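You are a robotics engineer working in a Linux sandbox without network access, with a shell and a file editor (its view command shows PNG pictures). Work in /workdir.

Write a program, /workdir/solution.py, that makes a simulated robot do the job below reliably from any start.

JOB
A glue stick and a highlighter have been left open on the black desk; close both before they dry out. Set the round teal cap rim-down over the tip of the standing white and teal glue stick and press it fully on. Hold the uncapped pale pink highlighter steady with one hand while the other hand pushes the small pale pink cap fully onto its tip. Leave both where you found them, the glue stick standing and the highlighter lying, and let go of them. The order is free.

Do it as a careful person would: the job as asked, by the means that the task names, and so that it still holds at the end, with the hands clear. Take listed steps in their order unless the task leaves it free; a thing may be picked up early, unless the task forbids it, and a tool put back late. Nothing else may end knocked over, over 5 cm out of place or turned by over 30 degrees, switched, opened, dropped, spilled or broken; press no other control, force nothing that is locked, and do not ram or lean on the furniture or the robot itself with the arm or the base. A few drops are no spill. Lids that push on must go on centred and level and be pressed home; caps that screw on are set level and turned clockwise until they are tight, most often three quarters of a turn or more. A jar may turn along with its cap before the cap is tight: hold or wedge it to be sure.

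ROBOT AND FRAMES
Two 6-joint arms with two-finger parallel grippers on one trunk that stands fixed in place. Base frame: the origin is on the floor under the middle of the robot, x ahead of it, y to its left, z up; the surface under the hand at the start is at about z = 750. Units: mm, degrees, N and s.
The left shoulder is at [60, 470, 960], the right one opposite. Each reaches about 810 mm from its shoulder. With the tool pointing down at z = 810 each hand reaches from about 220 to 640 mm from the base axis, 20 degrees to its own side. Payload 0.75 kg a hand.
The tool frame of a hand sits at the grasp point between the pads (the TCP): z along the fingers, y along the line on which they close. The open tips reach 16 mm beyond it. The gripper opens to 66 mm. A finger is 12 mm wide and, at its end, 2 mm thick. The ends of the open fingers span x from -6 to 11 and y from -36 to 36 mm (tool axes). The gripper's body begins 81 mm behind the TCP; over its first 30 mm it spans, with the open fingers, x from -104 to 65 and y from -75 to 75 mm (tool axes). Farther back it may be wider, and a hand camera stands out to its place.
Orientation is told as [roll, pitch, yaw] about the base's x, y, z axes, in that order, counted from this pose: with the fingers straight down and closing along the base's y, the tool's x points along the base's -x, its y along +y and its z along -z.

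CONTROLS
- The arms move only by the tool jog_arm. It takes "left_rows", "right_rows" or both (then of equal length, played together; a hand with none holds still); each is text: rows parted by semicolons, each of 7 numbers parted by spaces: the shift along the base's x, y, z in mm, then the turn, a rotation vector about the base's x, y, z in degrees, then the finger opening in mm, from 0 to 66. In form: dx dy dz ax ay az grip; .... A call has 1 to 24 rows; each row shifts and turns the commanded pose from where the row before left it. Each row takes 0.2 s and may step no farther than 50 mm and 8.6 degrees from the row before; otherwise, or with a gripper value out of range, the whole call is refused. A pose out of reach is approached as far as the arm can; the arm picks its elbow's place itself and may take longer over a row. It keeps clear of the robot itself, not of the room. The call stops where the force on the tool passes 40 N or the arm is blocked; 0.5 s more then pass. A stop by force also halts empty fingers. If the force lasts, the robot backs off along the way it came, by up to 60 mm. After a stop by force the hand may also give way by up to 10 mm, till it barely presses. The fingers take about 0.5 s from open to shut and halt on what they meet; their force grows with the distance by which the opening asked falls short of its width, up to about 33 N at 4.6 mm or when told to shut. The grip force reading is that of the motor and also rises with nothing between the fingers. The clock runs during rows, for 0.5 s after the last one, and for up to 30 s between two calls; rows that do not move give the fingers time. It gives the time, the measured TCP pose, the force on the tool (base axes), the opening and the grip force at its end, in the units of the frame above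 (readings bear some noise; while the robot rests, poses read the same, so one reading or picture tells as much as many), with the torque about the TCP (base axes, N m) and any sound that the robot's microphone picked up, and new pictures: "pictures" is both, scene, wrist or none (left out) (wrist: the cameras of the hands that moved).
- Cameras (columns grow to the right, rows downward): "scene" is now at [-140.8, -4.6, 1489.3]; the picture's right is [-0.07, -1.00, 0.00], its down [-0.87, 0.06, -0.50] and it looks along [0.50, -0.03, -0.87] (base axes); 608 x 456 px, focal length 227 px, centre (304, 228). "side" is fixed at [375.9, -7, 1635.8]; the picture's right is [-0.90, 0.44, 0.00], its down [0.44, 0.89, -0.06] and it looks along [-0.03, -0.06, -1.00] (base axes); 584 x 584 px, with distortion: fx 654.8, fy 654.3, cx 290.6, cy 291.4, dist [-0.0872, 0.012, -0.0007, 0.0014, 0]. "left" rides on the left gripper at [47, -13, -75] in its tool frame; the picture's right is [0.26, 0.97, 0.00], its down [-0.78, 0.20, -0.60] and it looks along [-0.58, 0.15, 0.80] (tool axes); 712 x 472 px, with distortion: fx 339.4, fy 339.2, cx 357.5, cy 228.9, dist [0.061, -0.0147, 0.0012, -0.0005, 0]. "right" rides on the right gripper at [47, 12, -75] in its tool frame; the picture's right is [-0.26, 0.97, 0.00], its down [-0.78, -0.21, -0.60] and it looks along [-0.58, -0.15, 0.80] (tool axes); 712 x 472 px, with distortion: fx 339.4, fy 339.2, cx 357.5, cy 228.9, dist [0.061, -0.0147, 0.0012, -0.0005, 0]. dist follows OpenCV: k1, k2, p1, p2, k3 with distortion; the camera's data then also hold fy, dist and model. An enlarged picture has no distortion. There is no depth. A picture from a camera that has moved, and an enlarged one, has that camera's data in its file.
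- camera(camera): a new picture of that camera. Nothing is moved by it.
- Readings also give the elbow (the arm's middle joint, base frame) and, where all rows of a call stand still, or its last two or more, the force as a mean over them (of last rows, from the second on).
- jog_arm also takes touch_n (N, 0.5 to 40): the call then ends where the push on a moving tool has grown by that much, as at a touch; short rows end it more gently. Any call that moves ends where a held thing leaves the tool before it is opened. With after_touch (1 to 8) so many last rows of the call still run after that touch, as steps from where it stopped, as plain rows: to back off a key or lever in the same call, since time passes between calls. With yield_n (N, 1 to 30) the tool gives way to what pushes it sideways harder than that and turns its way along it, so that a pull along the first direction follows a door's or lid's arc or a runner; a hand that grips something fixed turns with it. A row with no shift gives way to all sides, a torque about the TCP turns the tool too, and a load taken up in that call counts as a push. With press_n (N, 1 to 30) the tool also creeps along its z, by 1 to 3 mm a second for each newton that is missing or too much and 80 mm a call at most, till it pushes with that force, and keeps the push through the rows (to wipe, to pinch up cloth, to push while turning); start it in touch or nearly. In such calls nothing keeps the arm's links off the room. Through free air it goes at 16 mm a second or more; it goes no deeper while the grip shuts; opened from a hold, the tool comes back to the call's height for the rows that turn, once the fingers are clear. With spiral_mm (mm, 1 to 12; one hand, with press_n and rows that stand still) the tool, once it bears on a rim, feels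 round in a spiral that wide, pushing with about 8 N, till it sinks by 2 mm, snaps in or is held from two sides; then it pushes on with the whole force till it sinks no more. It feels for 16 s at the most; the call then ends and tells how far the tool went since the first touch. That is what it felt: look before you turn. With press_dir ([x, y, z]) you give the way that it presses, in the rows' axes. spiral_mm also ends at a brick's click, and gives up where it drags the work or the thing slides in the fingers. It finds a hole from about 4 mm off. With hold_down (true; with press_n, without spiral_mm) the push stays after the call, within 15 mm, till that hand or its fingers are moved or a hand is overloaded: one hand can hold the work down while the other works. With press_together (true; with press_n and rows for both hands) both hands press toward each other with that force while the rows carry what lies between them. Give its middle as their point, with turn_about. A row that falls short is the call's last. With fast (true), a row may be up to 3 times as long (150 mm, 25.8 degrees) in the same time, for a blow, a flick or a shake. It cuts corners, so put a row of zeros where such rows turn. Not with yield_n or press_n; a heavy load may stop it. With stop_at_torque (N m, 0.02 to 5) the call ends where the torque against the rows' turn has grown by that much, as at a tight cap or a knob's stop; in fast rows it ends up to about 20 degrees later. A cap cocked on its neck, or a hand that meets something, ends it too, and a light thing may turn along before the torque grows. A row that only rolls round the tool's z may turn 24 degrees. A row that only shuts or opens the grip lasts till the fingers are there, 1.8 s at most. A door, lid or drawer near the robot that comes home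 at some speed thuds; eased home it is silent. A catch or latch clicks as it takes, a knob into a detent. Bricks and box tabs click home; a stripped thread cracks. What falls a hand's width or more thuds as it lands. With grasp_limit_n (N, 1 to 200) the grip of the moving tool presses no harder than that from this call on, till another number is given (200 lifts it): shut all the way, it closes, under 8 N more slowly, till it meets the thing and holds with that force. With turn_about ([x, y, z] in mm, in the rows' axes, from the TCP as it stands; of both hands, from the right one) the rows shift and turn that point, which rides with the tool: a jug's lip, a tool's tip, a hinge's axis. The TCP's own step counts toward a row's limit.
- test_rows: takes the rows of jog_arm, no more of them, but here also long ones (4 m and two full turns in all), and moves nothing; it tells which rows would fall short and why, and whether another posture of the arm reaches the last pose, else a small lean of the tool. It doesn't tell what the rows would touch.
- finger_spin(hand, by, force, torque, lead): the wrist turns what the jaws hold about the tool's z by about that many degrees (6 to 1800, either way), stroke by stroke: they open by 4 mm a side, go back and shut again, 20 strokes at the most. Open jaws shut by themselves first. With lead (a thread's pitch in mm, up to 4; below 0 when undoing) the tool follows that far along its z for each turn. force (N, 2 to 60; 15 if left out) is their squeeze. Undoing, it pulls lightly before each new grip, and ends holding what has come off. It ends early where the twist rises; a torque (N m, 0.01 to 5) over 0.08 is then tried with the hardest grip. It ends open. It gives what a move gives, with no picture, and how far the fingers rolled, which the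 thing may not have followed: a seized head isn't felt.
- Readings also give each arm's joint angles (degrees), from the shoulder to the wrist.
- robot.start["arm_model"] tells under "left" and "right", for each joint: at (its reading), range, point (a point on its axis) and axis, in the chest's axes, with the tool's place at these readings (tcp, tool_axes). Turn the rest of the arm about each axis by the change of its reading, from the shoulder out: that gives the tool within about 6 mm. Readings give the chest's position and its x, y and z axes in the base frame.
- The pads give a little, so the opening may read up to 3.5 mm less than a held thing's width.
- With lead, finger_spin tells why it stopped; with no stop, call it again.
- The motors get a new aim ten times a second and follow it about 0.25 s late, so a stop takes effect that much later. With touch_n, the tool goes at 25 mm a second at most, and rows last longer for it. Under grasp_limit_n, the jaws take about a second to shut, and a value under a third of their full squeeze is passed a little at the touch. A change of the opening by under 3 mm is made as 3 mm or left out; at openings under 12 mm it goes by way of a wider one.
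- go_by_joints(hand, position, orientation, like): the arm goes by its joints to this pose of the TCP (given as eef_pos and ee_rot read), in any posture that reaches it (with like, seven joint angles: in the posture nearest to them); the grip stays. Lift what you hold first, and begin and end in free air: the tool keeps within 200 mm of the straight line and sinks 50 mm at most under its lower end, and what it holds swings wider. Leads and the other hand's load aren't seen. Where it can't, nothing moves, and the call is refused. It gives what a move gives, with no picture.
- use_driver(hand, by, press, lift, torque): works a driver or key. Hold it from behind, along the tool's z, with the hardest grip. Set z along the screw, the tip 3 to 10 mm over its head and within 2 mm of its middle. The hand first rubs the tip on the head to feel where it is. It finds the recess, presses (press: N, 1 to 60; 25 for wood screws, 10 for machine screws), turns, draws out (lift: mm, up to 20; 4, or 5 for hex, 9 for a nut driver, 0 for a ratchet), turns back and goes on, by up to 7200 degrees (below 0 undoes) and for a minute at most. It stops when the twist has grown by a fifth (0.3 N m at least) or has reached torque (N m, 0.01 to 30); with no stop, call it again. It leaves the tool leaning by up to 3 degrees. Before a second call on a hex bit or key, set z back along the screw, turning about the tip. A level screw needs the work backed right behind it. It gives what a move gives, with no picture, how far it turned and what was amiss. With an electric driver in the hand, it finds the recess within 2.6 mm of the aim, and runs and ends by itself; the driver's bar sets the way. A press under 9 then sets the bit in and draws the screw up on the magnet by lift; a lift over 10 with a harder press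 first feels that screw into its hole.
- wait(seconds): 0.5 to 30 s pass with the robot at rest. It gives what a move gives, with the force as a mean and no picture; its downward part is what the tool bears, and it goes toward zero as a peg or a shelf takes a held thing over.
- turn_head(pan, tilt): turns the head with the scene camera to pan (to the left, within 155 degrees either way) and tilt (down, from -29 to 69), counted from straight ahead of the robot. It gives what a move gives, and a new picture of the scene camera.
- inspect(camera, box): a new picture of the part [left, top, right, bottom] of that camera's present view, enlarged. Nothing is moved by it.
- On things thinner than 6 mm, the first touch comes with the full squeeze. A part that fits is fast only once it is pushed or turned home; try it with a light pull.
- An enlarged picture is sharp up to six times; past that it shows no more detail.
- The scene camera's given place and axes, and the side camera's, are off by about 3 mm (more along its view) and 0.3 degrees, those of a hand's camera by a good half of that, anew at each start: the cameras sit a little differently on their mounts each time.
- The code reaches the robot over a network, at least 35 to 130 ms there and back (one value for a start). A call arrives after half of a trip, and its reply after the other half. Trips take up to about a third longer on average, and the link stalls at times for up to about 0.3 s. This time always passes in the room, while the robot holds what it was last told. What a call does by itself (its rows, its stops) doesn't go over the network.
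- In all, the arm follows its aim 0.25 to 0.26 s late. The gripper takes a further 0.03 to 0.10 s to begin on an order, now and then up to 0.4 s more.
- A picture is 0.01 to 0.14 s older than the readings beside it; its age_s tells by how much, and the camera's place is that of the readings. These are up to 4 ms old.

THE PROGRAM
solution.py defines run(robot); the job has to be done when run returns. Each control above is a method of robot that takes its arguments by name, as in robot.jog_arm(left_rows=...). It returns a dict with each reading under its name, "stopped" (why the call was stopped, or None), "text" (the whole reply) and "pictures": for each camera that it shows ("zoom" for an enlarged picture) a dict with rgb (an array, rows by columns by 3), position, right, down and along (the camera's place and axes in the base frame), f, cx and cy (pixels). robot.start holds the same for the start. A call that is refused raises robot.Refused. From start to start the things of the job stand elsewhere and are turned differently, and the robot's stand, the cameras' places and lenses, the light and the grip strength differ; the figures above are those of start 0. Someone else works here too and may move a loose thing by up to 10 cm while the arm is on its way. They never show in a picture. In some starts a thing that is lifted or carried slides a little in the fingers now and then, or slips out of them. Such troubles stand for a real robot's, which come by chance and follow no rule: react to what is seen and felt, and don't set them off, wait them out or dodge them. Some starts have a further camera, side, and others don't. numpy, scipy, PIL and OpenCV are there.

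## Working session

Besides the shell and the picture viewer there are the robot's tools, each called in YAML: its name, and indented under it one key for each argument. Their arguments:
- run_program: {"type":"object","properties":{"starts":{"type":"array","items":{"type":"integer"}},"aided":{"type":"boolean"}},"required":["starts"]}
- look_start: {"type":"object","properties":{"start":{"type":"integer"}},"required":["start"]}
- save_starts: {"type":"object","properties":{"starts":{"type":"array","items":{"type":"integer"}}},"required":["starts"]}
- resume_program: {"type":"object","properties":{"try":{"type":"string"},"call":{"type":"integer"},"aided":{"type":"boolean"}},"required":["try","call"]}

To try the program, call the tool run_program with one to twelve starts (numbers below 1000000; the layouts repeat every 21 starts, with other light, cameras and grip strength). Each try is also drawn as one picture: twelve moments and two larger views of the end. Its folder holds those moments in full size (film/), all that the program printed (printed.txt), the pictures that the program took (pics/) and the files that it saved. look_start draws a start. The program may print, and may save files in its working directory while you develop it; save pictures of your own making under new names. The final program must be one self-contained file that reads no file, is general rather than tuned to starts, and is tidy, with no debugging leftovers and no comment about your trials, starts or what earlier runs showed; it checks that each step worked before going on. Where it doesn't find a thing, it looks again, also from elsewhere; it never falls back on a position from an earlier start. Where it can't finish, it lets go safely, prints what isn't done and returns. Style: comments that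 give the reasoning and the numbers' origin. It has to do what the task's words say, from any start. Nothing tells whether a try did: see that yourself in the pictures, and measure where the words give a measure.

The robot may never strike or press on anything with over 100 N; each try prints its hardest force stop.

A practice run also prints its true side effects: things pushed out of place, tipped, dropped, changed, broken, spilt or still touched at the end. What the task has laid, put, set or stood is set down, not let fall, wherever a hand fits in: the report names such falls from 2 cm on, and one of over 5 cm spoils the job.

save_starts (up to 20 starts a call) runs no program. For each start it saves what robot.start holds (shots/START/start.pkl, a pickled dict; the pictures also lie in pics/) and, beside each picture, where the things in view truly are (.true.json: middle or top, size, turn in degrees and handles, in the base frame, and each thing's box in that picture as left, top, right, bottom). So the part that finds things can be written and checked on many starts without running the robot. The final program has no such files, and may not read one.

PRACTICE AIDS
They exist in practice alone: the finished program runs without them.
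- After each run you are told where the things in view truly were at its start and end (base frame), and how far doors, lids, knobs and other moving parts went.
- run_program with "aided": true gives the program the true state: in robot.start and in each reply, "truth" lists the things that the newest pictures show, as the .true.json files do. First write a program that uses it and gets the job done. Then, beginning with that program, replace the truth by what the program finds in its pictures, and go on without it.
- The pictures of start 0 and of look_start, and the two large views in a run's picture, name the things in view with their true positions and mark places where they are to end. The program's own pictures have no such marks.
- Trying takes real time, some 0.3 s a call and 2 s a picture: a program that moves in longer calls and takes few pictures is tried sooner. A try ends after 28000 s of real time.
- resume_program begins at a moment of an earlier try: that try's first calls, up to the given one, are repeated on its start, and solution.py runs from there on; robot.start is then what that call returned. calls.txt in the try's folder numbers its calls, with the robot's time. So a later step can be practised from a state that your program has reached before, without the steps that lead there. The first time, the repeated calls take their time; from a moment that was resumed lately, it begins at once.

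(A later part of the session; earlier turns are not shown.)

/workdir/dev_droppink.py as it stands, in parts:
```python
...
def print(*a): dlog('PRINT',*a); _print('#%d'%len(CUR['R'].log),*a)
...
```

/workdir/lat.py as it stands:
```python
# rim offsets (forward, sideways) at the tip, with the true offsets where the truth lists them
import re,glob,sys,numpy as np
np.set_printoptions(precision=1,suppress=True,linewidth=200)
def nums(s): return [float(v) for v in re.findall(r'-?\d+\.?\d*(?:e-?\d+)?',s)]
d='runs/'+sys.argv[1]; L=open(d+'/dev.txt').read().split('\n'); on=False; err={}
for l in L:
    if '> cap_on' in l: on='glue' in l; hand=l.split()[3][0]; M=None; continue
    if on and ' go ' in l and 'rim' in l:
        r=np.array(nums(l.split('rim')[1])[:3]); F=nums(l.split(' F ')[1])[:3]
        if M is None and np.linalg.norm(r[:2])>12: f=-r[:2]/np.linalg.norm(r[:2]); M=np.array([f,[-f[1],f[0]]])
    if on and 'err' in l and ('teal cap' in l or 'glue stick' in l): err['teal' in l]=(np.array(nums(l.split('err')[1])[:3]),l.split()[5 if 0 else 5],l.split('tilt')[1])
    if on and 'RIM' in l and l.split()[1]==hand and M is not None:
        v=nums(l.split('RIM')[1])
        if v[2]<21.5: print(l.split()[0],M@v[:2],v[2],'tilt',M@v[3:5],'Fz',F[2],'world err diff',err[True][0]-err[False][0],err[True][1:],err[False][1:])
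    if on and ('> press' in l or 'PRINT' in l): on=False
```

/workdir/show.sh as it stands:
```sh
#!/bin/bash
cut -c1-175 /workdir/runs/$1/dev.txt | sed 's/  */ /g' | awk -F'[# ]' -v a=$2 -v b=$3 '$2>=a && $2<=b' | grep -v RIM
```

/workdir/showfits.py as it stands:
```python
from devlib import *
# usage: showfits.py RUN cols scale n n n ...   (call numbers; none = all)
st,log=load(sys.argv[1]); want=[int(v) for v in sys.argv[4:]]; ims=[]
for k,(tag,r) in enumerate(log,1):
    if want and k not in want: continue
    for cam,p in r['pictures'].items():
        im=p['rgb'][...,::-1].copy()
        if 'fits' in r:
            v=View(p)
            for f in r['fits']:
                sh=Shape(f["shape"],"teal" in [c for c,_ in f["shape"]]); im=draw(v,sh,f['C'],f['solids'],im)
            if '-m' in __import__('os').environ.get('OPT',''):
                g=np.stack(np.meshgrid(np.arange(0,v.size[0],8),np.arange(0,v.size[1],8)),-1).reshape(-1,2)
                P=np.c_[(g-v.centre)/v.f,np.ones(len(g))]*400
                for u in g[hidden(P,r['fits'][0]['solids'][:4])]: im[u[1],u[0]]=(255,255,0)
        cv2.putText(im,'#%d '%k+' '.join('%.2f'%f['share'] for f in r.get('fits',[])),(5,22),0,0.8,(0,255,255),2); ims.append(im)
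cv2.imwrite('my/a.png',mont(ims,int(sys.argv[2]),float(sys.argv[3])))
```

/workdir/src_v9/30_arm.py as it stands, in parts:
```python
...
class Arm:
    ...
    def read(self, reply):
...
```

View /workdir/my/a.png

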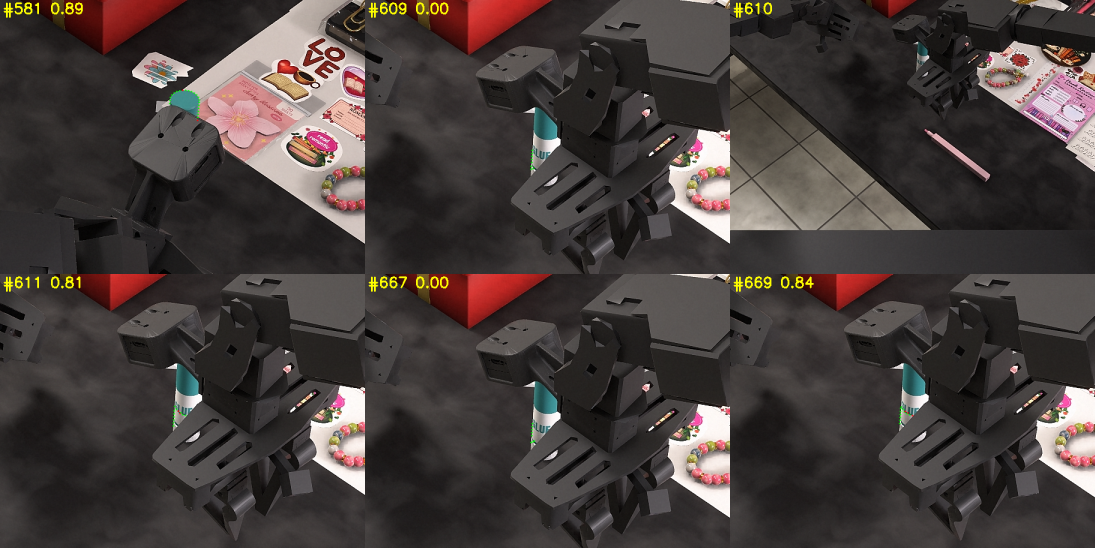

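```bash
cd /workdir; ./show.sh 042_start83 33 45 | cut -c1-150; python3 showfits.py 042_start83 3 0.6 40 41 43 45 111 113; python3 lat.py 042_start86 | cut -c1-110
```

```text
#34 r swung [399.7 35.5 928.4] q [ 59.8 31.2 79.8 -23.3 28.3 31.7] off [-0.4 -1.1 2.1 2.5 0.7 -4. ] t 37.6
#34 > watch
#35 s glue stick ok 0.78 n100 [-0. -0.1 0.2] [0.2 0.8 1.1] doubt [2.1 0.2] err [-2.7 -1.3 0. ] tilt 0
#36 s highlighter ok 0.97 n100 [-0.1 -0. -1.3] [-0.6 0. 0.2] doubt [2. 0.3] err [-2.8 -1.8 0. ] tilt 90
#37 s pink cap ok 0.94 n100 [-0. -0. -0.8] [-0.2 -0.4 -0.8] doubt [1.9 2.9] err [-3.1 -1.5 -0.1] tilt 0
#38 r teal cap ok 0.77 n100 [-1.1 -0.4 -3.1] [ 4.4 24. -5.9] doubt [1. 0.9] err [ 2.7 -12.6 -7.5] tilt 3
#39 r go [397.6 36.8 923.3] err [-1. -0.7 5.2 0.2 -0.3 -0.2] F [2.1 3.2 6.3] gap 22.8 
#40 r teal cap ok 0.80 n100 [-0.4 0.1 -0.3] [ 3.5 18.3 -4.5] doubt [1. 1.] err [ 2.3 -12.6 -6.5] tilt 4
#40 r glue stick NO 0.00 n100 [0. 0. 0.] [0. 0. 0.] doubt [22.4 3.6] err [-2.6 -1.3 0. ] tilt 0
#41 r teal cap ok 0.83 n100 [-0.2 0. 0.1] [ 4.4 24.7 -5.7] doubt [0.5 0.8] err [ 2.2 -12.6 -6.5] tilt 4
#41 r glue stick NO 0.00 n100 [0. 0. 0.] [0. 0. 0.] doubt [36.2 5.9] err [-2.6 -1.3 0. ] tilt 0
#42 r go [396.3 34.3 947.3] err [ -1.3 -2.5 -11. -1.2 0.5 0.2] F [-0.6 -2.5 -9.5] gap 22.8 
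#43 r teal cap ok 0.85 n100 [-0.1 0.1 0. ] [ 1.9 11.5 -2.9] doubt [0.4 0.7] err [ 1.9 -12.4 -8.4] tilt 3
#43 r glue stick NO 0.00 n100 [0. 0. 0.] [0. 0. 0.] doubt [37.4 5.9] err [-2.6 -1.3 0. ] tilt 0
#44 r go [396.3 36. 980.4] err [ 0. 1.6 -1.9 0. 0.1 0.3] F [-0.6 -1.1 -9.9] gap 22.8 
#45 r teal cap ok 0.87 n100 [-0.1 0.1 0. ] [ 2. 12.2 -3.1] doubt [0.4 0.6] err [ 0.9 -11.7 -8.3] tilt 3
#45 r glue stick NO 0.00 n100 [0. 0. 0.] [0. 0. 0.] doubt [39.8 5.9] err [-2.6 -1.3 0. ] tilt 0
#45 PRINT Beginning anew: the glue stick is not where it was.
#45 > recover
#45 > survey
#61 [-1.  -0.2] 19.7 tilt [-0.  -0.1] Fz 3.2 world err diff [ 0.1  0.7 -0.1] ('0.73', ' 0') ('0.92', ' 1')
#63 [0.2 0.6] 19.4 tilt [-0.9  0.3] Fz 6.1 world err diff [ 0.3 -0.4  0.2] ('0.71', ' 1') ('0.93', ' 1')
#76 [-1.7 -0.2] 19.9 tilt [ 0.3 -0. ] Fz 4.8 world err diff [-0.5  0.1  0.3] ('0.76', ' 0') ('0.94', ' 0')
#78 [-0.1  0.9] 18.9 tilt [-0.9 -0.5] Fz 7.9 world err diff [0.8 1.3 0. ] ('0.76', ' 1') ('0.93', ' 2')
#87 [-2.2  0.2] 21.4 tilt [ 0.2 -0.2] Fz 2.5 world err diff [ 0.   0.5 -0.2] ('0.75', ' 0') ('0.93', ' 0')
#89 [0. 0.] 20.3 tilt [-0.2 -0.3] Fz 5.0 world err diff [ 0.1 -0.1 -0.3] ('0.74', ' 1') ('0.92', ' 0')
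#91 [ 0.9 -0.8] 19.9 tilt [-0.5 -0.1] Fz 7.6 world err diff [-0.1  0.5 -0.1] ('0.77', ' 1') ('0.92', ' 0')
#107 [-1.4  0.3] 19.7 tilt [0. 0.] Fz 4.0 world err diff [-0.4  0.7  0.1] ('0.78', ' 0') ('0.93', ' 0')
#109 [-0.3  0.5] 19.3 tilt [-0.8 -0.2] Fz 8.1 world err diff [-0.6  0.3  0. ] ('0.74', ' 1') ('0.93', ' 1')
#117 [0.3 0.7] 20.5 tilt [-0.2 -0.1] Fz 6.2 world err diff [ 0.  -0.1  0.7] ('0.75', ' 0') ('0.91', ' 0')
#119 [1.  1.2] 20.0 tilt [-0.6 -0.3] Fz 7.6 world err diff [-0.9 -0.3 -0.6] ('0.76', ' 1') ('0.92', ' 1')
#135 [-1.  -0.8] 19.7 tilt [0.2 0. ] Fz 6.8 world err diff [-0.5  0.1  0.1] ('0.78', ' 0') ('0.92', ' 0')
#137 [0.4 0.5] 19.2 tilt [-0.9 -0.7] Fz 8.3 world err diff [ 0.   1.3 -0.8] ('0.76', ' 1') ('0.92', ' 2')
#143 [-3.2 -0.4] 20.1 tilt [-0.1  0.3] Fz 2.4 world err diff [-0.6 -0.2  0.7] ('0.76', ' 1') ('0.91', ' 0')
#151 [2.1 0.2] 20.0 tilt [-0.2 -0. ] Fz 6.9 world err diff [-0.2  0.3  0.2] ('0.73', ' 0') ('0.92', ' 0')
#153 [2.5 0.2] 19.9 tilt [-0.4 -0.1] Fz 5.9 world err diff [0.  0.3 0.2] ('0.76', ' 1') ('0.92', ' 0')
#167 [-2.1 -0.9] 19.8 tilt [-0.1  0.2] Fz 2.8 world err diff [-0.6  0.2  0. ] ('0.75', ' 0') ('0.92', ' 0')
#169 [-1.3 -0.1] 19.5 tilt [-0.3 -0.5] Fz 6.2 world err diff [-0.1  0.8  0.3] ('0.76', ' 1') ('0.91', ' 1')
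#177 [-2.  -1.4] 20.8 tilt [0.1 0.2] Fz 2.6 world err diff [-0.3  0.   0.4] ('0.78', ' 0') ('0.92', ' 0')
#179 [-1.1 -0.4] 19.4 tilt [-0.4 -0.5] Fz 6.6 world err diff [0.3 0.8 0.4] ('0.74', ' 1') ('0.92', ' 2')
#181 [-1.2 -0.3] 19.5 tilt [-0.3 -0.2] Fz 5.0 world err diff [-0.9 -0.3 -1.1] ('0.78', ' 1') ('0.93', ' 2')
#189 [ 1.6 -1.4] 20.0 tilt [-0.3 -0.2] Fz 4.8 world err diff [-1.  -0.4 -0.9] ('0.78', ' 0') ('0.92', ' 1')
#191 [ 2.7 -0.9] 19.9 tilt [-1.   0.2] Fz 7.3 world err diff [-0.4 -0.2 -0.7] ('0.80', ' 1') ('0.92', ' 0')
#201 [-1.4 -0. ] 19.8 tilt [-0.2 -0. ] Fz 3.4 world err diff [-0.2 -0.7  0. ] ('0.78', ' 0') ('0.92', ' 0')
#203 [-0.4  0.2] 19.2 tilt [-1.2 -0. ] Fz 8.9 world err diff [ 0.7  1.1 -0.1] ('0.78', ' 1') ('0.92', ' 1')
#214 [-0.6 -1.7] 20.2 tilt [0.2 0.2] Fz 4.9 world err diff [-0.7 -0.7  0.5] ('0.80', ' 0') ('0.93', ' 0')
#227 [-0.7  0.7] 20.2 tilt [ 0.1 -0. ] Fz 3.0 world err diff [-1.   0.5 -0.3] ('0.77', ' 0') ('0.92', ' 0')
#229 [0.2 0.6] 19.4 tilt [-0.5  0. ] Fz 7.8 world err diff [ 0.2 -0.3  0.2] ('0.77', ' 1') ('0.93', ' 1')
#236 [-2.1 -0.6] 20.7 tilt [ 0.3 -0. ] Fz 2.1 world err diff [-0.5 -0.3  0.1] ('0.76', ' 0') ('0.92', ' 0')
#238 [-0.7 -0.2] 19.3 tilt [-0.8 -0.2] Fz 7.1 world err diff [ 0.6  0.1 -0.1] ('0.75', ' 1') ('0.93', ' 1')
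#246 [1.1 0.2] 19.9 tilt [ 0.1 -0.1] Fz 3.9 world err diff [-1.2 -0.2  0.4] ('0.81', ' 0') ('0.93', ' 0')
#248 [2.3 0.2] 19.9 tilt [-0.8 -0. ] Fz 9.2 world err diff [ 0.4  0.1 -0.6] ('0.77', ' 1') ('0.92', ' 1')
#256 [-3.1  0.1] 19.7 tilt [-0.3 -0.1] Fz 4.0 world err diff [ 0.3  0.8 -0.1] ('0.74', ' 0') ('0.92', ' 0')
#258 [-1.7 -0.5] 19.1 tilt [-0.7  0.1] Fz 5.2 world err diff [ 0.7 -0.4 -0.9] ('0.75', ' 1') ('0.92', ' 2')
#269 [-0.9 -1. ] 21.2 tilt [ 0.1 -0. ] Fz 3.7 world err diff [-0.2 -0.2  0.7] ('0.76', ' 0') ('0.91', ' 0')
#271 [ 0.1 -0.6] 19.3 tilt [-0.6 -0.3] Fz 6.1 world err diff [-0.7 -0.1 -0.8] ('0.77', ' 1') ('0.92', ' 2')
#273 [-0.  -0.1] 19.2 tilt [-0.6 -0.7] Fz 8.1 world err diff [-0.1  1.1 -0.7] ('0.77', ' 1') ('0.94', ' 2')
#284 [2.1 0.5] 20.4 tilt [-0.2  0.1] Fz 5.6 world err diff [-0.5 -0.5 -0.2] ('0.77', ' 0') ('0.91', ' 0')
#286 [2.6 0.4] 19.9 tilt [-0.4 -0.3] Fz 6.0 world err diff [ 0.3 -0.7  0.3] ('0.81', ' 1') ('0.92', ' 0')
#299 [-2.4  0. ] 19.2 tilt [-0.3 -0.1] Fz 5.6 world err diff [ 0.1  0.1 -1. ] ('0.76', ' 0') ('0.92', ' 2')
#301 [-1.5 -0.1] 19.2 tilt [-0.8 -0. ] Fz 7.8 world err diff [ 1.1 -0.8 -0.5] ('0.75', ' 1') ('0.93', ' 1')
#311 [4.1 0.3] 19.9 tilt [-0.9 -0.1] Fz 7.9 world err diff [-0.7  0.2 -0.7] ('0.80', ' 1') ('0.92', ' 0')
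#317 [-2.5 -0.5] 20.8 tilt [0.  0.1] Fz 2.6 world err diff [-0.8  0.4  0.3] ('0.82', ' 0') ('0.94', ' 0')
#321 [0.2 0.7] 19.9 tilt [-0.6 -0.3] Fz 4.6 world err diff [-0.4  0.3  0. ] ('0.80', ' 1') ('0.93', ' 0')
#323 [0.  0.5] 20.0 tilt [-0.5 -0.1] Fz 8.0 world err diff [-0.3  0.1  0.2] ('0.78', ' 1') ('0.92', ' 0')
#338 [-2.9  0.8] 19.9 tilt [0.5 0.1] Fz 3.0 world err diff [0.5 0.  0.4] ('0.78', ' 0') ('0.92', ' 0')
#340 [-1.6  0.3] 19.2 tilt [-0.6  0.1] Fz 8.2 world err diff [0.  0.1 0. ] ('0.74', ' 1') ('0.93', ' 2')
#348 [2.1 1.2] 20.5 tilt [-0.2 -0. ] Fz 4.8 world err diff [-0.4 -0.5 -0.1] ('0.79', ' 0') ('0.92', ' 0')
#350 [3.  1.4] 19.9 tilt [-0.9 -0.1] Fz 7.9 world err diff [-0.1  0.7 -0.4] ('0.82', ' 1') ('0.92', ' 1')
#361 [-4.  -0.8] 19.9 tilt [0.4 0. ] Fz 2.7 world err diff [0.1 0.3 0.2] ('0.75', ' 0') ('0.91', ' 0')
#369 [2.2 1. ] 20.3 tilt [-0.3 -0.2] Fz 3.6 world err diff [-0.6 -0.5 -0.4] ('0.73', ' 0') ('0.92', ' 0')
#377 [-1.4 -0.9] 20.2 tilt [0.5 0.2] Fz 2.6 world err diff [-0.9  0.7 -0.4] ('0.75', ' 1') ('0.94', ' 0')
#384 [-4.4 -1.3] 21.2 tilt [ 0.4 -0.1] Fz 2.1 world err diff [-0.3 -0.1 -0.5] ('0.80', ' 0') ('0.93', ' 0')
#386 [-2.8 -1.1] 19.3 tilt [-0.2 -0.2] Fz 5.0 world err diff [ 0.4  1.  -0.4] ('0.75', ' 0') ('0.93', ' 2')
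#388 [-2.3 -0.8] 19.0 tilt [-1.1 -0.7] Fz 9.1 world err diff [-0.6  1.2 -0.5] ('0.72', ' 1') ('0.92', ' 3')
#405 [ 0.5 -0.9] 19.8 tilt [0.2 0.2] Fz 2.6 world err diff [-1.   0.4 -0.1] ('0.80', ' 0') ('0.93', ' 0')
#407 [2.3 0.2] 19.9 tilt [-1.2 -0.6] Fz 8.0 world err diff [0.3 0.3 0. ] ('0.79', ' 1') ('0.93', ' 2')
#423 [-0.9 -0.9] 19.8 tilt [-0.4 -0.2] Fz 6.8 world err diff [-0.4 -0.5  0.2] ('0.78', ' 0') ('0.93', ' 1')
#425 [-0.7 -0.7] 19.7 tilt [-0.6 -0.3] Fz 10.2 world err diff [-0.4 -1.2  0. ] ('0.77', ' 0') ('0.94', ' 1')
#503 [1.5 0.3] 19.9 tilt [-0.2  0.1] Fz 7.0 world err diff [-0.1  0.   0.3] ('0.92', ' 1') ('0.93', ' 0')
#505 [1.7 0.1] 19.3 tilt [0. 0.] Fz 4.2 world err diff [-1.  -0.1 -0.7] ('0.86', ' 3') ('0.92', ' 1')
#513 [-3.3  0.8] 20.3 tilt [ 0.4 -0.1] Fz 3.2 world err diff [-0.8 -0.5 -0.5] ('0.90', ' 2') ('0.94', ' 0')
#525 [-0.7  1. ] 20.1 tilt [0.1 0.2] Fz 5.2 world err diff [-1.5 -0.2  0.6] ('0.91', ' 2') ('0.94', ' 0')
#527 [0.5 0.3] 19.4 tilt [-0.5  0.5] Fz 8.1 world err diff [-0.5 -1.   0.1] ('0.92', ' 1') ('0.93', ' 1')
#536 [-1.5  0.6] 21.0 tilt [-0.7 -0.2] Fz 3.9 world err diff [-0.4 -0.7  0.6] ('0.92', ' 1') ('0.95', ' 0')
#538 [-2. -0.] 20.0 tilt [-0.3  0.3] Fz 4.6 world err diff [-0.6 -0.4  0.1] ('0.91', ' 1') ('0.93', ' 0')
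#540 [-0.5 -0.1] 19.3 tilt [-0.4 -0. ] Fz 5.6 world err diff [ 0.  -0.3 -0.7] ('0.90', ' 1') ('0.94', ' 1')
#553 [-2.1  0.2] 15.1 tilt [ 0.3 -0.1] Fz 4.7 world err diff [-0.9 -1.6  0.2] ('0.87', ' 1') ('0.94', ' 1')
#555 [-0.7 -1. ] 11.5 tilt [0.1 0.2] Fz 4.6 world err diff [-0.7 -0.4  0. ] ('0.90', ' 1') ('0.94', ' 0')
#557 [0. 0.] 6.8 tilt [-0.1 -0.2] Fz 5.4 world err diff [-1.1  0.   0.2] ('0.89', ' 1') ('0.96', ' 0')
#559 [-0.2  0.3] 1.4 tilt [ 0.1 -0.2] Fz 5.3 world err diff [-1.3  0.  -0.2] ('0.87', ' 1') ('0.95', ' 0')
```

View /workdir/my/a.png

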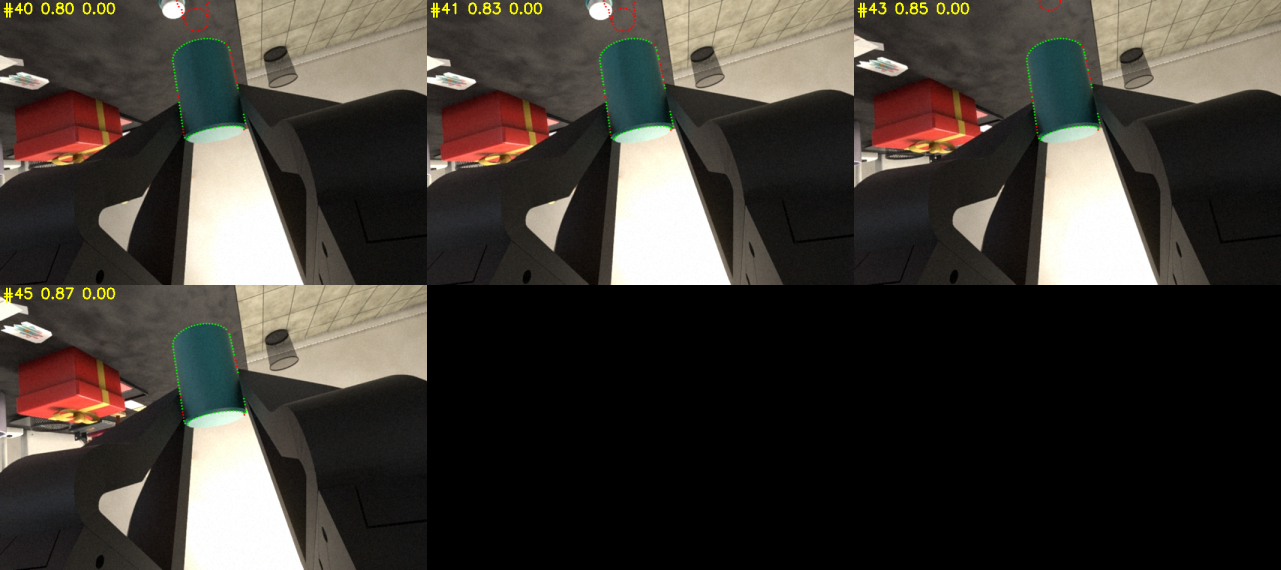

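```bash
cd /workdir; cat > pk.py <<'EOF'
# every go at the glue tip: last look above the tip, predicted offset after the step that reaches it, outcome
import re,glob,sys,numpy as np
np.set_printoptions(precision=2,suppress=True,linewidth=200)
def nums(s): return [float(v) for v in re.findall(r'-?\d+\.?\d*(?:e-?\d+)?',s)]
R=[]; per=[]
for d in sorted(sum((glob.glob(f'runs/{p}_start*') for p in sys.argv[1:]),[])):
    try: L=open(d+'/dev.txt').read().split('\n')
    except: continue
    on=False
    for l in L:
        if '> cap_on' in l: on='glue' in l; hand=l.split()[3][0]; seq=[]; M=None; continue
        if on and ' go ' in l and 'rim' in l:
            r=np.array(nums(l.split('rim')[1])[:3])
            if M is None and np.linalg.norm(r[:2])>8: f=-r[:2]/np.linalg.norm(r[:2]); M=np.array([f,[-f[1],f[0]]])*[[1],[1 if hand=='l' else -1]]
            last=r
        if on and 'RIM' in l and l.split()[1]==hand and M is not None:
            v=nums(l.split('RIM')[1]); seq.append(np.r_[M@v[:2],v[2],M@last[:2]])
        if on and ('> press' in l or 'PRINT' in l):
            on=False
            if len(seq)<3: continue
            S=np.array(seq); z=S[:,2]; n=0
            for i in range(1,len(S)):
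                if z[i-1]>20.7 and z[i]<=20.7:
                    j=i
                    while j<len(S) and 17.3<z[j]<=20.7: j+=1
                    ok=j==len(S) or z[j]<=17.3
                    w=(z[i-1]-20.2)/(z[i-1]-z[i])
                    at=S[i-1,:2]*(1-min(w,1))+S[i,3:5]*min(w,1)
                    R.append(np.r_[n,at,ok,j-i]); n+=1
            per.append((d[5:],n,'press' in l))
R=np.array(R); print(len(R),'goes',R[:,3].mean()); print([p[1] for p in per])
for a,b in ((0,1),(1,2),(2,4),(4,8),(8,16),(16,99)):
    X=R[(R[:,0]>=a)&(R[:,0]<b)]; print('go',a,b,len(X),'p %.2f'%X[:,3].mean(),'mean',X[:,1:3].mean(0),'sd',X[:,1:3].std(0))
E=[-9,-2.25,-1.5,-.75,0,.75,1.5,9]; F=[-9,-1,-.4,.4,1,9]
print('rows forward',E,'cols lateral',F)
for a,b in zip(E,E[1:]):
    print('%5.2f'%a,*['%3d/%-3d'%(X[:,3].sum(),len(X)) for c,e in zip(F,F[1:]) for X in [R[(R[:,1]>=a)&(R[:,1]<b)&(R[:,2]>=c)&(R[:,2]<e)]]])
print('entered at once',((R[:,3]==1)&(R[:,4]==0)).sum(),'after a stay',((R[:,3]==1)&(R[:,4]>0)).sum())
EOF
python3 pk.py 03[3-9] 04; python3 pk.py 03[3-9]; python3 pk.py 040 041 042
```

```text
180 goes 0.25
[5, 4, 5, 1, 3, 2, 11, 1, 1, 1, 6, 1, 9, 1, 4, 6, 2, 5, 1, 4, 1, 4, 1, 7, 1, 3, 4, 5, 11, 3, 3, 4, 12, 4, 4, 1, 1, 30, 3, 2, 1, 2]
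go 0 1 42 p 0.38 mean [-0.41  0.01] sd [0.95 0.65]
go 1 2 29 p 0.14 mean [ 0.37 -0.06] sd [1.05 0.59]
go 2 4 45 p 0.31 mean [-0.06 -0.02] sd [1.12 0.79]
go 4 8 31 p 0.19 mean [-0.01  0.11] sd [1.1  0.78]
go 8 16 19 p 0.21 mean [-0.12  0.04] sd [0.87 0.93]
go 16 99 14 p 0.07 mean [-0.06  0.35] sd [0.66 1.33]
rows forward [-9, -2.25, -1.5, -0.75, 0, 0.75, 1.5, 9] cols lateral [-9, -1, -0.4, 0.4, 1, 9]
-9.00   0/0     1/1     0/2     0/1     0/1  
-2.25   2/4     0/1     0/5     0/2     0/2  
-1.50   0/1     1/5     5/10    0/1     0/5  
-0.75   0/1     4/11    6/21    5/13    0/5  
 0.00   0/5     3/13    7/19    6/10    1/4  
 0.75   0/3     1/6     1/8     2/4     0/1  
 1.50   0/2     0/0     0/5     0/5     0/3  
entered at once 9 after a stay 36
180 goes 0.25
[5, 4, 5, 1, 3, 2, 11, 1, 1, 1, 6, 1, 9, 1, 4, 6, 2, 5, 1, 4, 1, 4, 1, 7, 1, 3, 4, 5, 11, 3, 3, 4, 12, 4, 4, 1, 1, 30, 3, 2, 1, 2]
go 0 1 42 p 0.38 mean [-0.41  0.01] sd [0.95 0.65]
go 1 2 29 p 0.14 mean [ 0.37 -0.06] sd [1.05 0.59]
go 2 4 45 p 0.31 mean [-0.06 -0.02] sd [1.12 0.79]
go 4 8 31 p 0.19 mean [-0.01  0.11] sd [1.1  0.78]
go 8 16 19 p 0.21 mean [-0.12  0.04] sd [0.87 0.93]
go 16 99 14 p 0.07 mean [-0.06  0.35] sd [0.66 1.33]
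rows forward [-9, -2.25, -1.5, -0.75, 0, 0.75, 1.5, 9] cols lateral [-9, -1, -0.4, 0.4, 1, 9]
-9.00   0/0     1/1     0/2     0/1     0/1  
-2.25   2/4     0/1     0/5     0/2     0/2  
-1.50   0/1     1/5     5/10    0/1     0/5  
-0.75   0/1     4/11    6/21    5/13    0/5  
 0.00   0/5     3/13    7/19    6/10    1/4  
 0.75   0/3     1/6     1/8     2/4     0/1  
 1.50   0/2     0/0     0/5     0/5     0/3  
entered at once 9 after a stay 36
82 goes 0.14634146341463414
[1, 2, 1, 17, 2, 2, 2, 1, 5, 14, 30, 5]
go 0 1 12 p 0.25 mean [-0.53 -0.31] sd [0.73 0.42]
go 1 2 9 p 0.44 mean [-0.88 -0.56] sd [0.98 0.94]
go 2 4 10 p 0.00 mean [-0.49 -0.27] sd [1.11 0.5 ]
go 4 8 14 p 0.14 mean [ 0.09 -0.17] sd [1.43 0.83]
go 8 16 22 p 0.05 mean [-0.34  0.12] sd [1.25 0.87]
go 16 99 15 p 0.13 mean [-0.5   0.03] sd [2.25 0.66]
rows forward [-9, -2.25, -1.5, -0.75, 0, 0.75, 1.5, 9] cols lateral [-9, -1, -0.4, 0.4, 1, 9]
-9.00   0/0     0/2     0/4     0/1     0/1  
-2.25   0/0     0/0     0/4     0/3     0/0  
-1.50   0/1     1/6     3/9     2/4     0/1  
-0.75   0/2     1/8     2/4     1/2     0/1  
 0.00   0/2     0/3     2/3     0/4     0/1  
 0.75   0/1     0/2     0/3     0/1     0/0  
 1.50   0/1     0/5     0/1     0/1     0/1  
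entered at once 4 after a stay 8
```

```bash
cd /workdir && wc -l src/*.py && cat src/55_desk.py
```

```text
   84 src/10_geom.py
  322 src/20_vision.py
  193 src/30_arm.py
  215 src/40_world.py
  158 src/50_plan.py
  117 src/55_desk.py
  207 src/60_moves.py
  130 src/65_mate.py
  197 src/70_job.py
 1623 total


# ---------------------------------------------------------------- finding the things on the desk

AREA = box((190, 700), (-330, 260), (DESK,))      # the part of the desk that either hand can reach


def grid(mm):
    low, high = AREA.min(0), AREA.max(0)
    return box(np.arange(low[0], high[0], mm), np.arange(low[1], high[1], mm), (0,))


class Desk(World):
    """Searches the desk, and remembers where each thing was found."""

    def __init__(self, robot):
        super().__init__(robot)
        self.home, self.overview = {}, None

    def overlaps(self, thing):
        """Whether a thing, as it was found, would lie inside another: then it is a piece of that one."""
        for other in self.things:
            if other is not thing and other.place is not None:
                x, y, z = apply(inv(other.T) @ thing.T, thing.shape.middle)
                if np.hypot(x, y) < other.shape.radius and other.shape.z0 - 10 < z < other.shape.z1 + 10:
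                    return True
        return False

    def find(self, camera, view, thing, spots, fallen=False):
        """Searches a wide picture for a thing, and checks what looks like it in an enlarged one."""
        shape = thing.shape
        if shape is CLOSED_PEN:      # its ends look alike: it points much as it did
            poses = [resting(shape, 90, heading(self.home[thing][:3, 2]) + k) for k in range(-90, 90, 5)]
        elif fallen or shape is PEN:
            poses = [resting(shape, 90, k) for k in range(0, 360, 15 if fallen else 5)]
        else:
            poses = [resting(shape, 0, k) for k in range(0, 1 if shape.is_round else 90, 15)]
        # Bits of pink paper can show over four fifths of a lying pink cap's outline.
        least = 0.88 if fallen and shape is PINK_CAP else 0.7
        for T in search(view, shape, poses, spots, self.solids(camera, thing)):
            self.put(thing, T, [4, 4, 0.3, 0.1, 0.1, 10])
            if shape is PEN:      # all of it but its thin tip fits either way round
                close = self.picture(camera, apply(T, shape.bounds), 30)
                thing.place = max(T, thing.turned_over(T), key=lambda T: self.fit_at(camera, close, thing, T).share)
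            if self.look(camera, [thing], least=least) and not self.overlaps(thing):
                if not (thing.taken or fallen):
                    self.home[thing] = thing.T
                return True
        thing.place = None
        return False

    def survey(self, things):
        """Finds these things anew: with the head's camera, and what that misses with the hands'."""
        before = {thing: thing.place for thing in things}
        for thing in things:
            thing.place = None
        self.head_lens = self.robot.turn_head(pan=0, tilt=52)["pictures"]["scene"]
        view = self.picture("scene", AREA, 0)
        self.overview = self.overview or view      # taken with the hands aside
        for camera in ("scene", "left", "right"):
            if camera != "scene" and any(thing.place is None for thing in things):
                for thing in self.things:      # those that are found show how this hand truly stands
                    if thing.place is not None:
                        self.look(camera, [thing])
                view = self.picture(camera, AREA, 0)
            for thing in things:
                if thing.place is None and not self.find(camera, view, thing, grid(3)) and thing is not self.pen:
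                    self.find(camera, view, thing, grid(3), fallen=True)
        for cap in self.caps.values():
            if cap in things and cap.place is not None:
                self.tell_ends(cap, before[cap])

    def tell_ends(self, cap, before):
        """A cap's outline is the same either way round. If it is as it was left, so are its ends.

        Of a fallen cap, the teal one shows its bore. The pink one shows none: it has to be tried.
        """
        along = 0 if before is None else cap.T[:3, 2] @ before[:3, 2]
        wrong = along < -0.7
        cap.fallen |= abs(along) < 0.7 and bool(cap.taken or cap.T[2, 2] < 0.5)
        for camera in self.slot if cap.fallen and cap is self.teal_cap else ():
            facing = unit(self.camera(camera)[:3, 3] - cap.T[:3, 3]) @ cap.T[:3, 2]
            if abs(facing) > 0.25 and all(self.look(camera, [cap]) for _ in range(2)):
                C, z = inv(self.camera(camera)) @ cap.T, cap.shape.z1 * (facing > 0)
                if not hidden(apply(C, [UP * z]), self.solids(camera, cap)).any():
                    wrong = shows_hole(self.view, cap.shape, C, z) == (facing > 0)
                    break
        if wrong:
            cap.place = cap.turned_over(cap.place)

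    def watch(self):
        """Checks that nothing was moved. A hand's camera could not tell that from its own error."""
        for thing in self.things:
            if thing.place is not None and not thing.holder and not self.look("scene", [thing], least=0.6):
                was, P, spots = thing.T, self.P.copy(), grid(3)
                near = np.linalg.norm((spots - apply(was, thing.shape.middle))[:, :2], axis=1) < 120
                found = self.find("scene", self.picture("scene", AREA, 0), thing, spots[near])
                if found and np.linalg.norm(apply(thing.T - was, thing.shape.middle)) > 10:
                    raise Trouble(f"the {thing.name} has been moved")
                thing.place, self.P = was, P      # an arm hides it

    def bare_spots(self):
        """Places with the desk in sight for 60 mm all round, and what each costs.

        In shadow the floor looks like the desk, so they keep near the line of the things' own places.
        """
        spots, view = grid(35), self.overview
        homes = np.array([apply(T, thing.shape.middle) * [1, 1, 0] for thing, T in self.home.items()])
        across = np.cross(UP, np.linalg.svd(homes - homes.mean(0))[2][0])
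        aside = abs((spots - homes.mean(0)) @ across)
        near = (aside < 75) & (np.linalg.norm(spots[:, None] - homes, axis=2).min(1) < 140)
        to_camera = inv(view.T)
        around = apply(to_camera, spots[:, None] + box(*[range(-60, 61, 8)] * 2, (DESK,)))
        dark = sample(view.light < 1.5 * view.dark, view.pixels(around)).mean(1) > 0.8
        plate = hidden(apply(to_camera, spots + DESK * UP), [ConvexHull(apply(to_camera, PLATE)).equations])
        good = near & dark & ~plate
        return list(zip((aside[good] / 50) ** 2, spots[good]))
```

```bash
cd /workdir && cat src/50_plan.py
```

```text
# ---------------------------------------------------------------- choosing grasps and ways

SAFE = 35.0      # mm of room before a hand has seen its work: 5 degrees on the joints come to that
FAR_LOOK = SAFE + 30      # mm back from the tip, where a hand with a cap first looks for it
PLATE_EDGE = box([PLATE[-1, 0] + 10], range(-400, 401, 25), [PLATE[-1, 2]])
NO_PLAN = np.inf, None


def skin(shape, T):
    """Points, some 6 mm apart, on the sides of a thing at pose T."""
    a = np.arange(16) * np.pi / 8
    ring = np.c_[np.cos(a), np.sin(a), 0 * a]
    ring *= shape.radius / (1 if shape.is_round else abs(ring).max(1, keepdims=True))
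    return apply(T, np.vstack([ring + UP * z for z in np.linspace(shape.z0, shape.z1, int(shape.z1 - shape.z0) // 6)]))


def backed(T, mm):
    return nudge(T, -mm * T[:3, 2])


class Bulk:
    """The convex pieces of a hand with its fingers so far apart, and of what it holds."""

    def __init__(self, gap, shape=None, *places):
        pieces = HAND + fingers(gap) + [apply(place, shape.bounds) for place in places]
        self.corners, self.pieces = np.vstack(pieces), pieces
        self.planes = [ConvexHull(piece).equations for piece in pieces]

    def room(self, T, others, working=True):
        """The least distance to these points, the plate and the desk, which fingers at work may touch."""
        x, _, z = apply(T, self.corners[:8 * len(HAND)] if working else self.corners).T
        least = np.minimum(z - DESK, np.maximum(x - PLATE[-1, 0], z - PLATE[-1, 2])).min()
        p = apply(inv(T), np.vstack([others, PLATE_EDGE]))
        return min((p @ e[:, :3].T + e[:, 3]).max(1).min(initial=least) for e in self.planes)

    def skin(self, T):
        """Points, some 20 mm apart, on the lines between each piece's corners."""
        points = np.vstack([np.linspace(piece[:, None], piece, 9).reshape(-1, 3) for piece in self.pieces])
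        return apply(T, points[np.unique(points // 20, axis=0, return_index=True)[1]])


def strain(arm, q):
    """How ill a posture suits fine work. Friction swamps a stretched arm; a straight wrist whirls."""
    if arm.leeway(q) < 0:
        return np.inf
    stretched, straight = max(0, 65 - q[ELBOW]) / 10, max(0, 25 - abs(q[WRIST_BEND])) / 8
    cramped = max(0, 5 - arm.leeway(q)) / 2
    failures = sum(abs(q - posture).max() < 25 for posture in arm.failed_at)
    return stretched ** 2 + straight ** 2 + cramped ** 2 + (q[3] / 70) ** 2 + (q[5] / 150) ** 2 + 2 * failures


def rate(arm, first, last, bulk, others):
    """The cost of working straight from one pose to another, and the posture to begin in."""
    room = min(bulk.room(T, others) for T in line(first, last, 20))
    best = NO_PLAN
    for q in arm.postures(last) if room > 3 else []:
        begin, miss = arm.solve(first, q)
        cost = strain(arm, q) + strain(arm, begin) / 3 + abs(q - begin).max() / 40 + (max(0, 30 - room) / 8) ** 2
        if miss < 0.5 and cost < best[0]:
            best = cost, begin
    return best


def cheapest(plans, what):
    """Of (cost, ...) tuples the one that costs least, without its cost."""
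    best = min(plans, key=lambda plan: plan[0], default=NO_PLAN)
    if best[0] == np.inf:
        raise Trouble(f"there is no safe way to {what}")
    return best[1:]


def best_few(plans, count=None):
    return sorted((plan for plan in plans if plan[0] < np.inf), key=lambda plan: plan[0])[:count]


def spins(shape, step=15):
    """The turns about its axis after which a thing looks the same."""
    return [pose(axes=rot(UP * k)) for k in range(0, 360, step if shape.is_round else 90)]


def resting(shape, tilt, toward, spot=(0, 0, 0)):
    """A thing on the desk with its middle over a spot, its axis tilted from upright toward a heading."""
    R = rot(UP * toward) @ rot([0, tilt, 0])
    return pose(spot - R @ shape.middle * [1, 1, 0] + UP * (DESK - (shape.bounds @ R[2]).min()), R)


def spun(shape, targets):
    return [(cost, T @ spin) for cost, T in targets for spin in spins(shape)]


def nearby(shape, T):
    """(cost, pose) for a thing at T, or up to 20 mm and 10 degrees from it."""
    shifts = [shift for shift in box(*[range(-20, 21, 10)] * 2, (0,)) if np.linalg.norm(shift) <= 20]
    return [(np.linalg.norm(shift) / 3 + abs(turn) / 3, nudge(T, shift, turn * UP, apply(T, shape.middle)))
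            for shift in shifts for turn in (0, -10, 10)]


def grasp(hold, lean):
    """The tool's pose in a thing's frame, gripping it at z = `hold` and `lean` degrees off its axis.

    With a lean over 0 the camera is on the side of the rim or the tail, where it sees the cap go on.
    """
    R = leaning(0, lean)
    return pose(UP * hold - R @ [3, 0, 5], R)      # the pads' middle, 11 mm from the tips


def best_pick(arm, thing, T, grasp, others):
    """The best turn of a grasp about a thing at T: cost, grasp, first posture, how far back that is."""
    bulk, best = Bulk(thing.opening), (np.inf, None, None, None)
    step = 15 if abs(T[2, 2]) > 0.5 else 10      # round a lying thing the desk leaves little to choose from
    tips = box((-6, 11), np.array([-1, 1]) * (thing.opening / 2 + 3), (16,))      # as the gripper's data give them
    for G in (spin @ grasp for spin in spins(thing.shape, step)):
        askew, steep = -(T @ G)[2, 1:3]
        short = DESK + 2 - apply(T @ G, tips)[:, 2].min()
        # To clear the desk the fingers may stay short: on flat faces, till their tips just reach the middle.
        if steep > 0.55 and short < (9.5 if thing.shape.is_round else 12) * steep:
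            G = backed(G, max(short, 0) / steep)
            far = next((mm for mm in (100, 130, 160) if bulk.room(backed(T @ G, mm), others) > SAFE), 190)
            cost, q = rate(arm, backed(T @ G, far), T @ G, bulk, others)
            cost += (8 * askew) ** 2 + 2 * max(0, short / steep - 9.5)      # askew or shallow, it holds less well
            if cost < best[0]:
                best = cost, G, q, far
    return best


def over(base, seat, place, height, back=0.0):
    """The tool's pose that has a cap's rim so high over its seat, and so far back from it."""
    T = base @ nudge(seat, UP * height) @ inv(place)
    return nudge(T, -back * unit(T[:3, 2] * [1, 1, 0]))


def vantage(arm, base, seat, place, tip, mm=FAR_LOOK):
    """A pose so far back along the line on which the hand's camera sees the tip just under the cap's rim."""
    T = over(base, seat, place, tip + 15)
    return nudge(T, mm * unit((T @ arm.mount)[:3, 3] - apply(base @ seat, UP * tip)))


def best_mate(arm, cap, place, base, T, others, seats=None):
    """Of the ways to bring a cap onto a base at pose T the best: cost, first posture, seat."""
    bulk, tip = Bulk(cap.opening, cap.shape, place), base.shape.z1 - base.seat
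    seats = [nudge(spin, UP * base.seat) for spin in seats or spins(cap.shape)]
    return min(((*rate(arm, vantage(arm, T, seat, place, tip), over(T, seat, place, 0), bulk, others), seat)
                for seat in seats), key=lambda option: option[0])


def best_set_down(arm, thing, place, targets, others, most=np.inf):
    """Of these (cost, pose) targets the best to set a thing down at: cost, first posture, pose."""
    bulk, G, best = Bulk(thing.opening, thing.shape, place), inv(place), (np.inf, None, None)
    for extra, T in best_few(targets):
        goal = T @ G
        # Askew, one finger would meet the desk first; and no hand reaches up from under it.
        if extra < min(best[0], most) and abs(goal[2, 1]) < 0.3 and goal[2, 2] < 0.2:
            cost, q = rate(arm, nudge(goal, 40 * UP), goal, bulk, others)
            if cost + extra < best[0]:
                best = cost + extra, q, T
    return best
```

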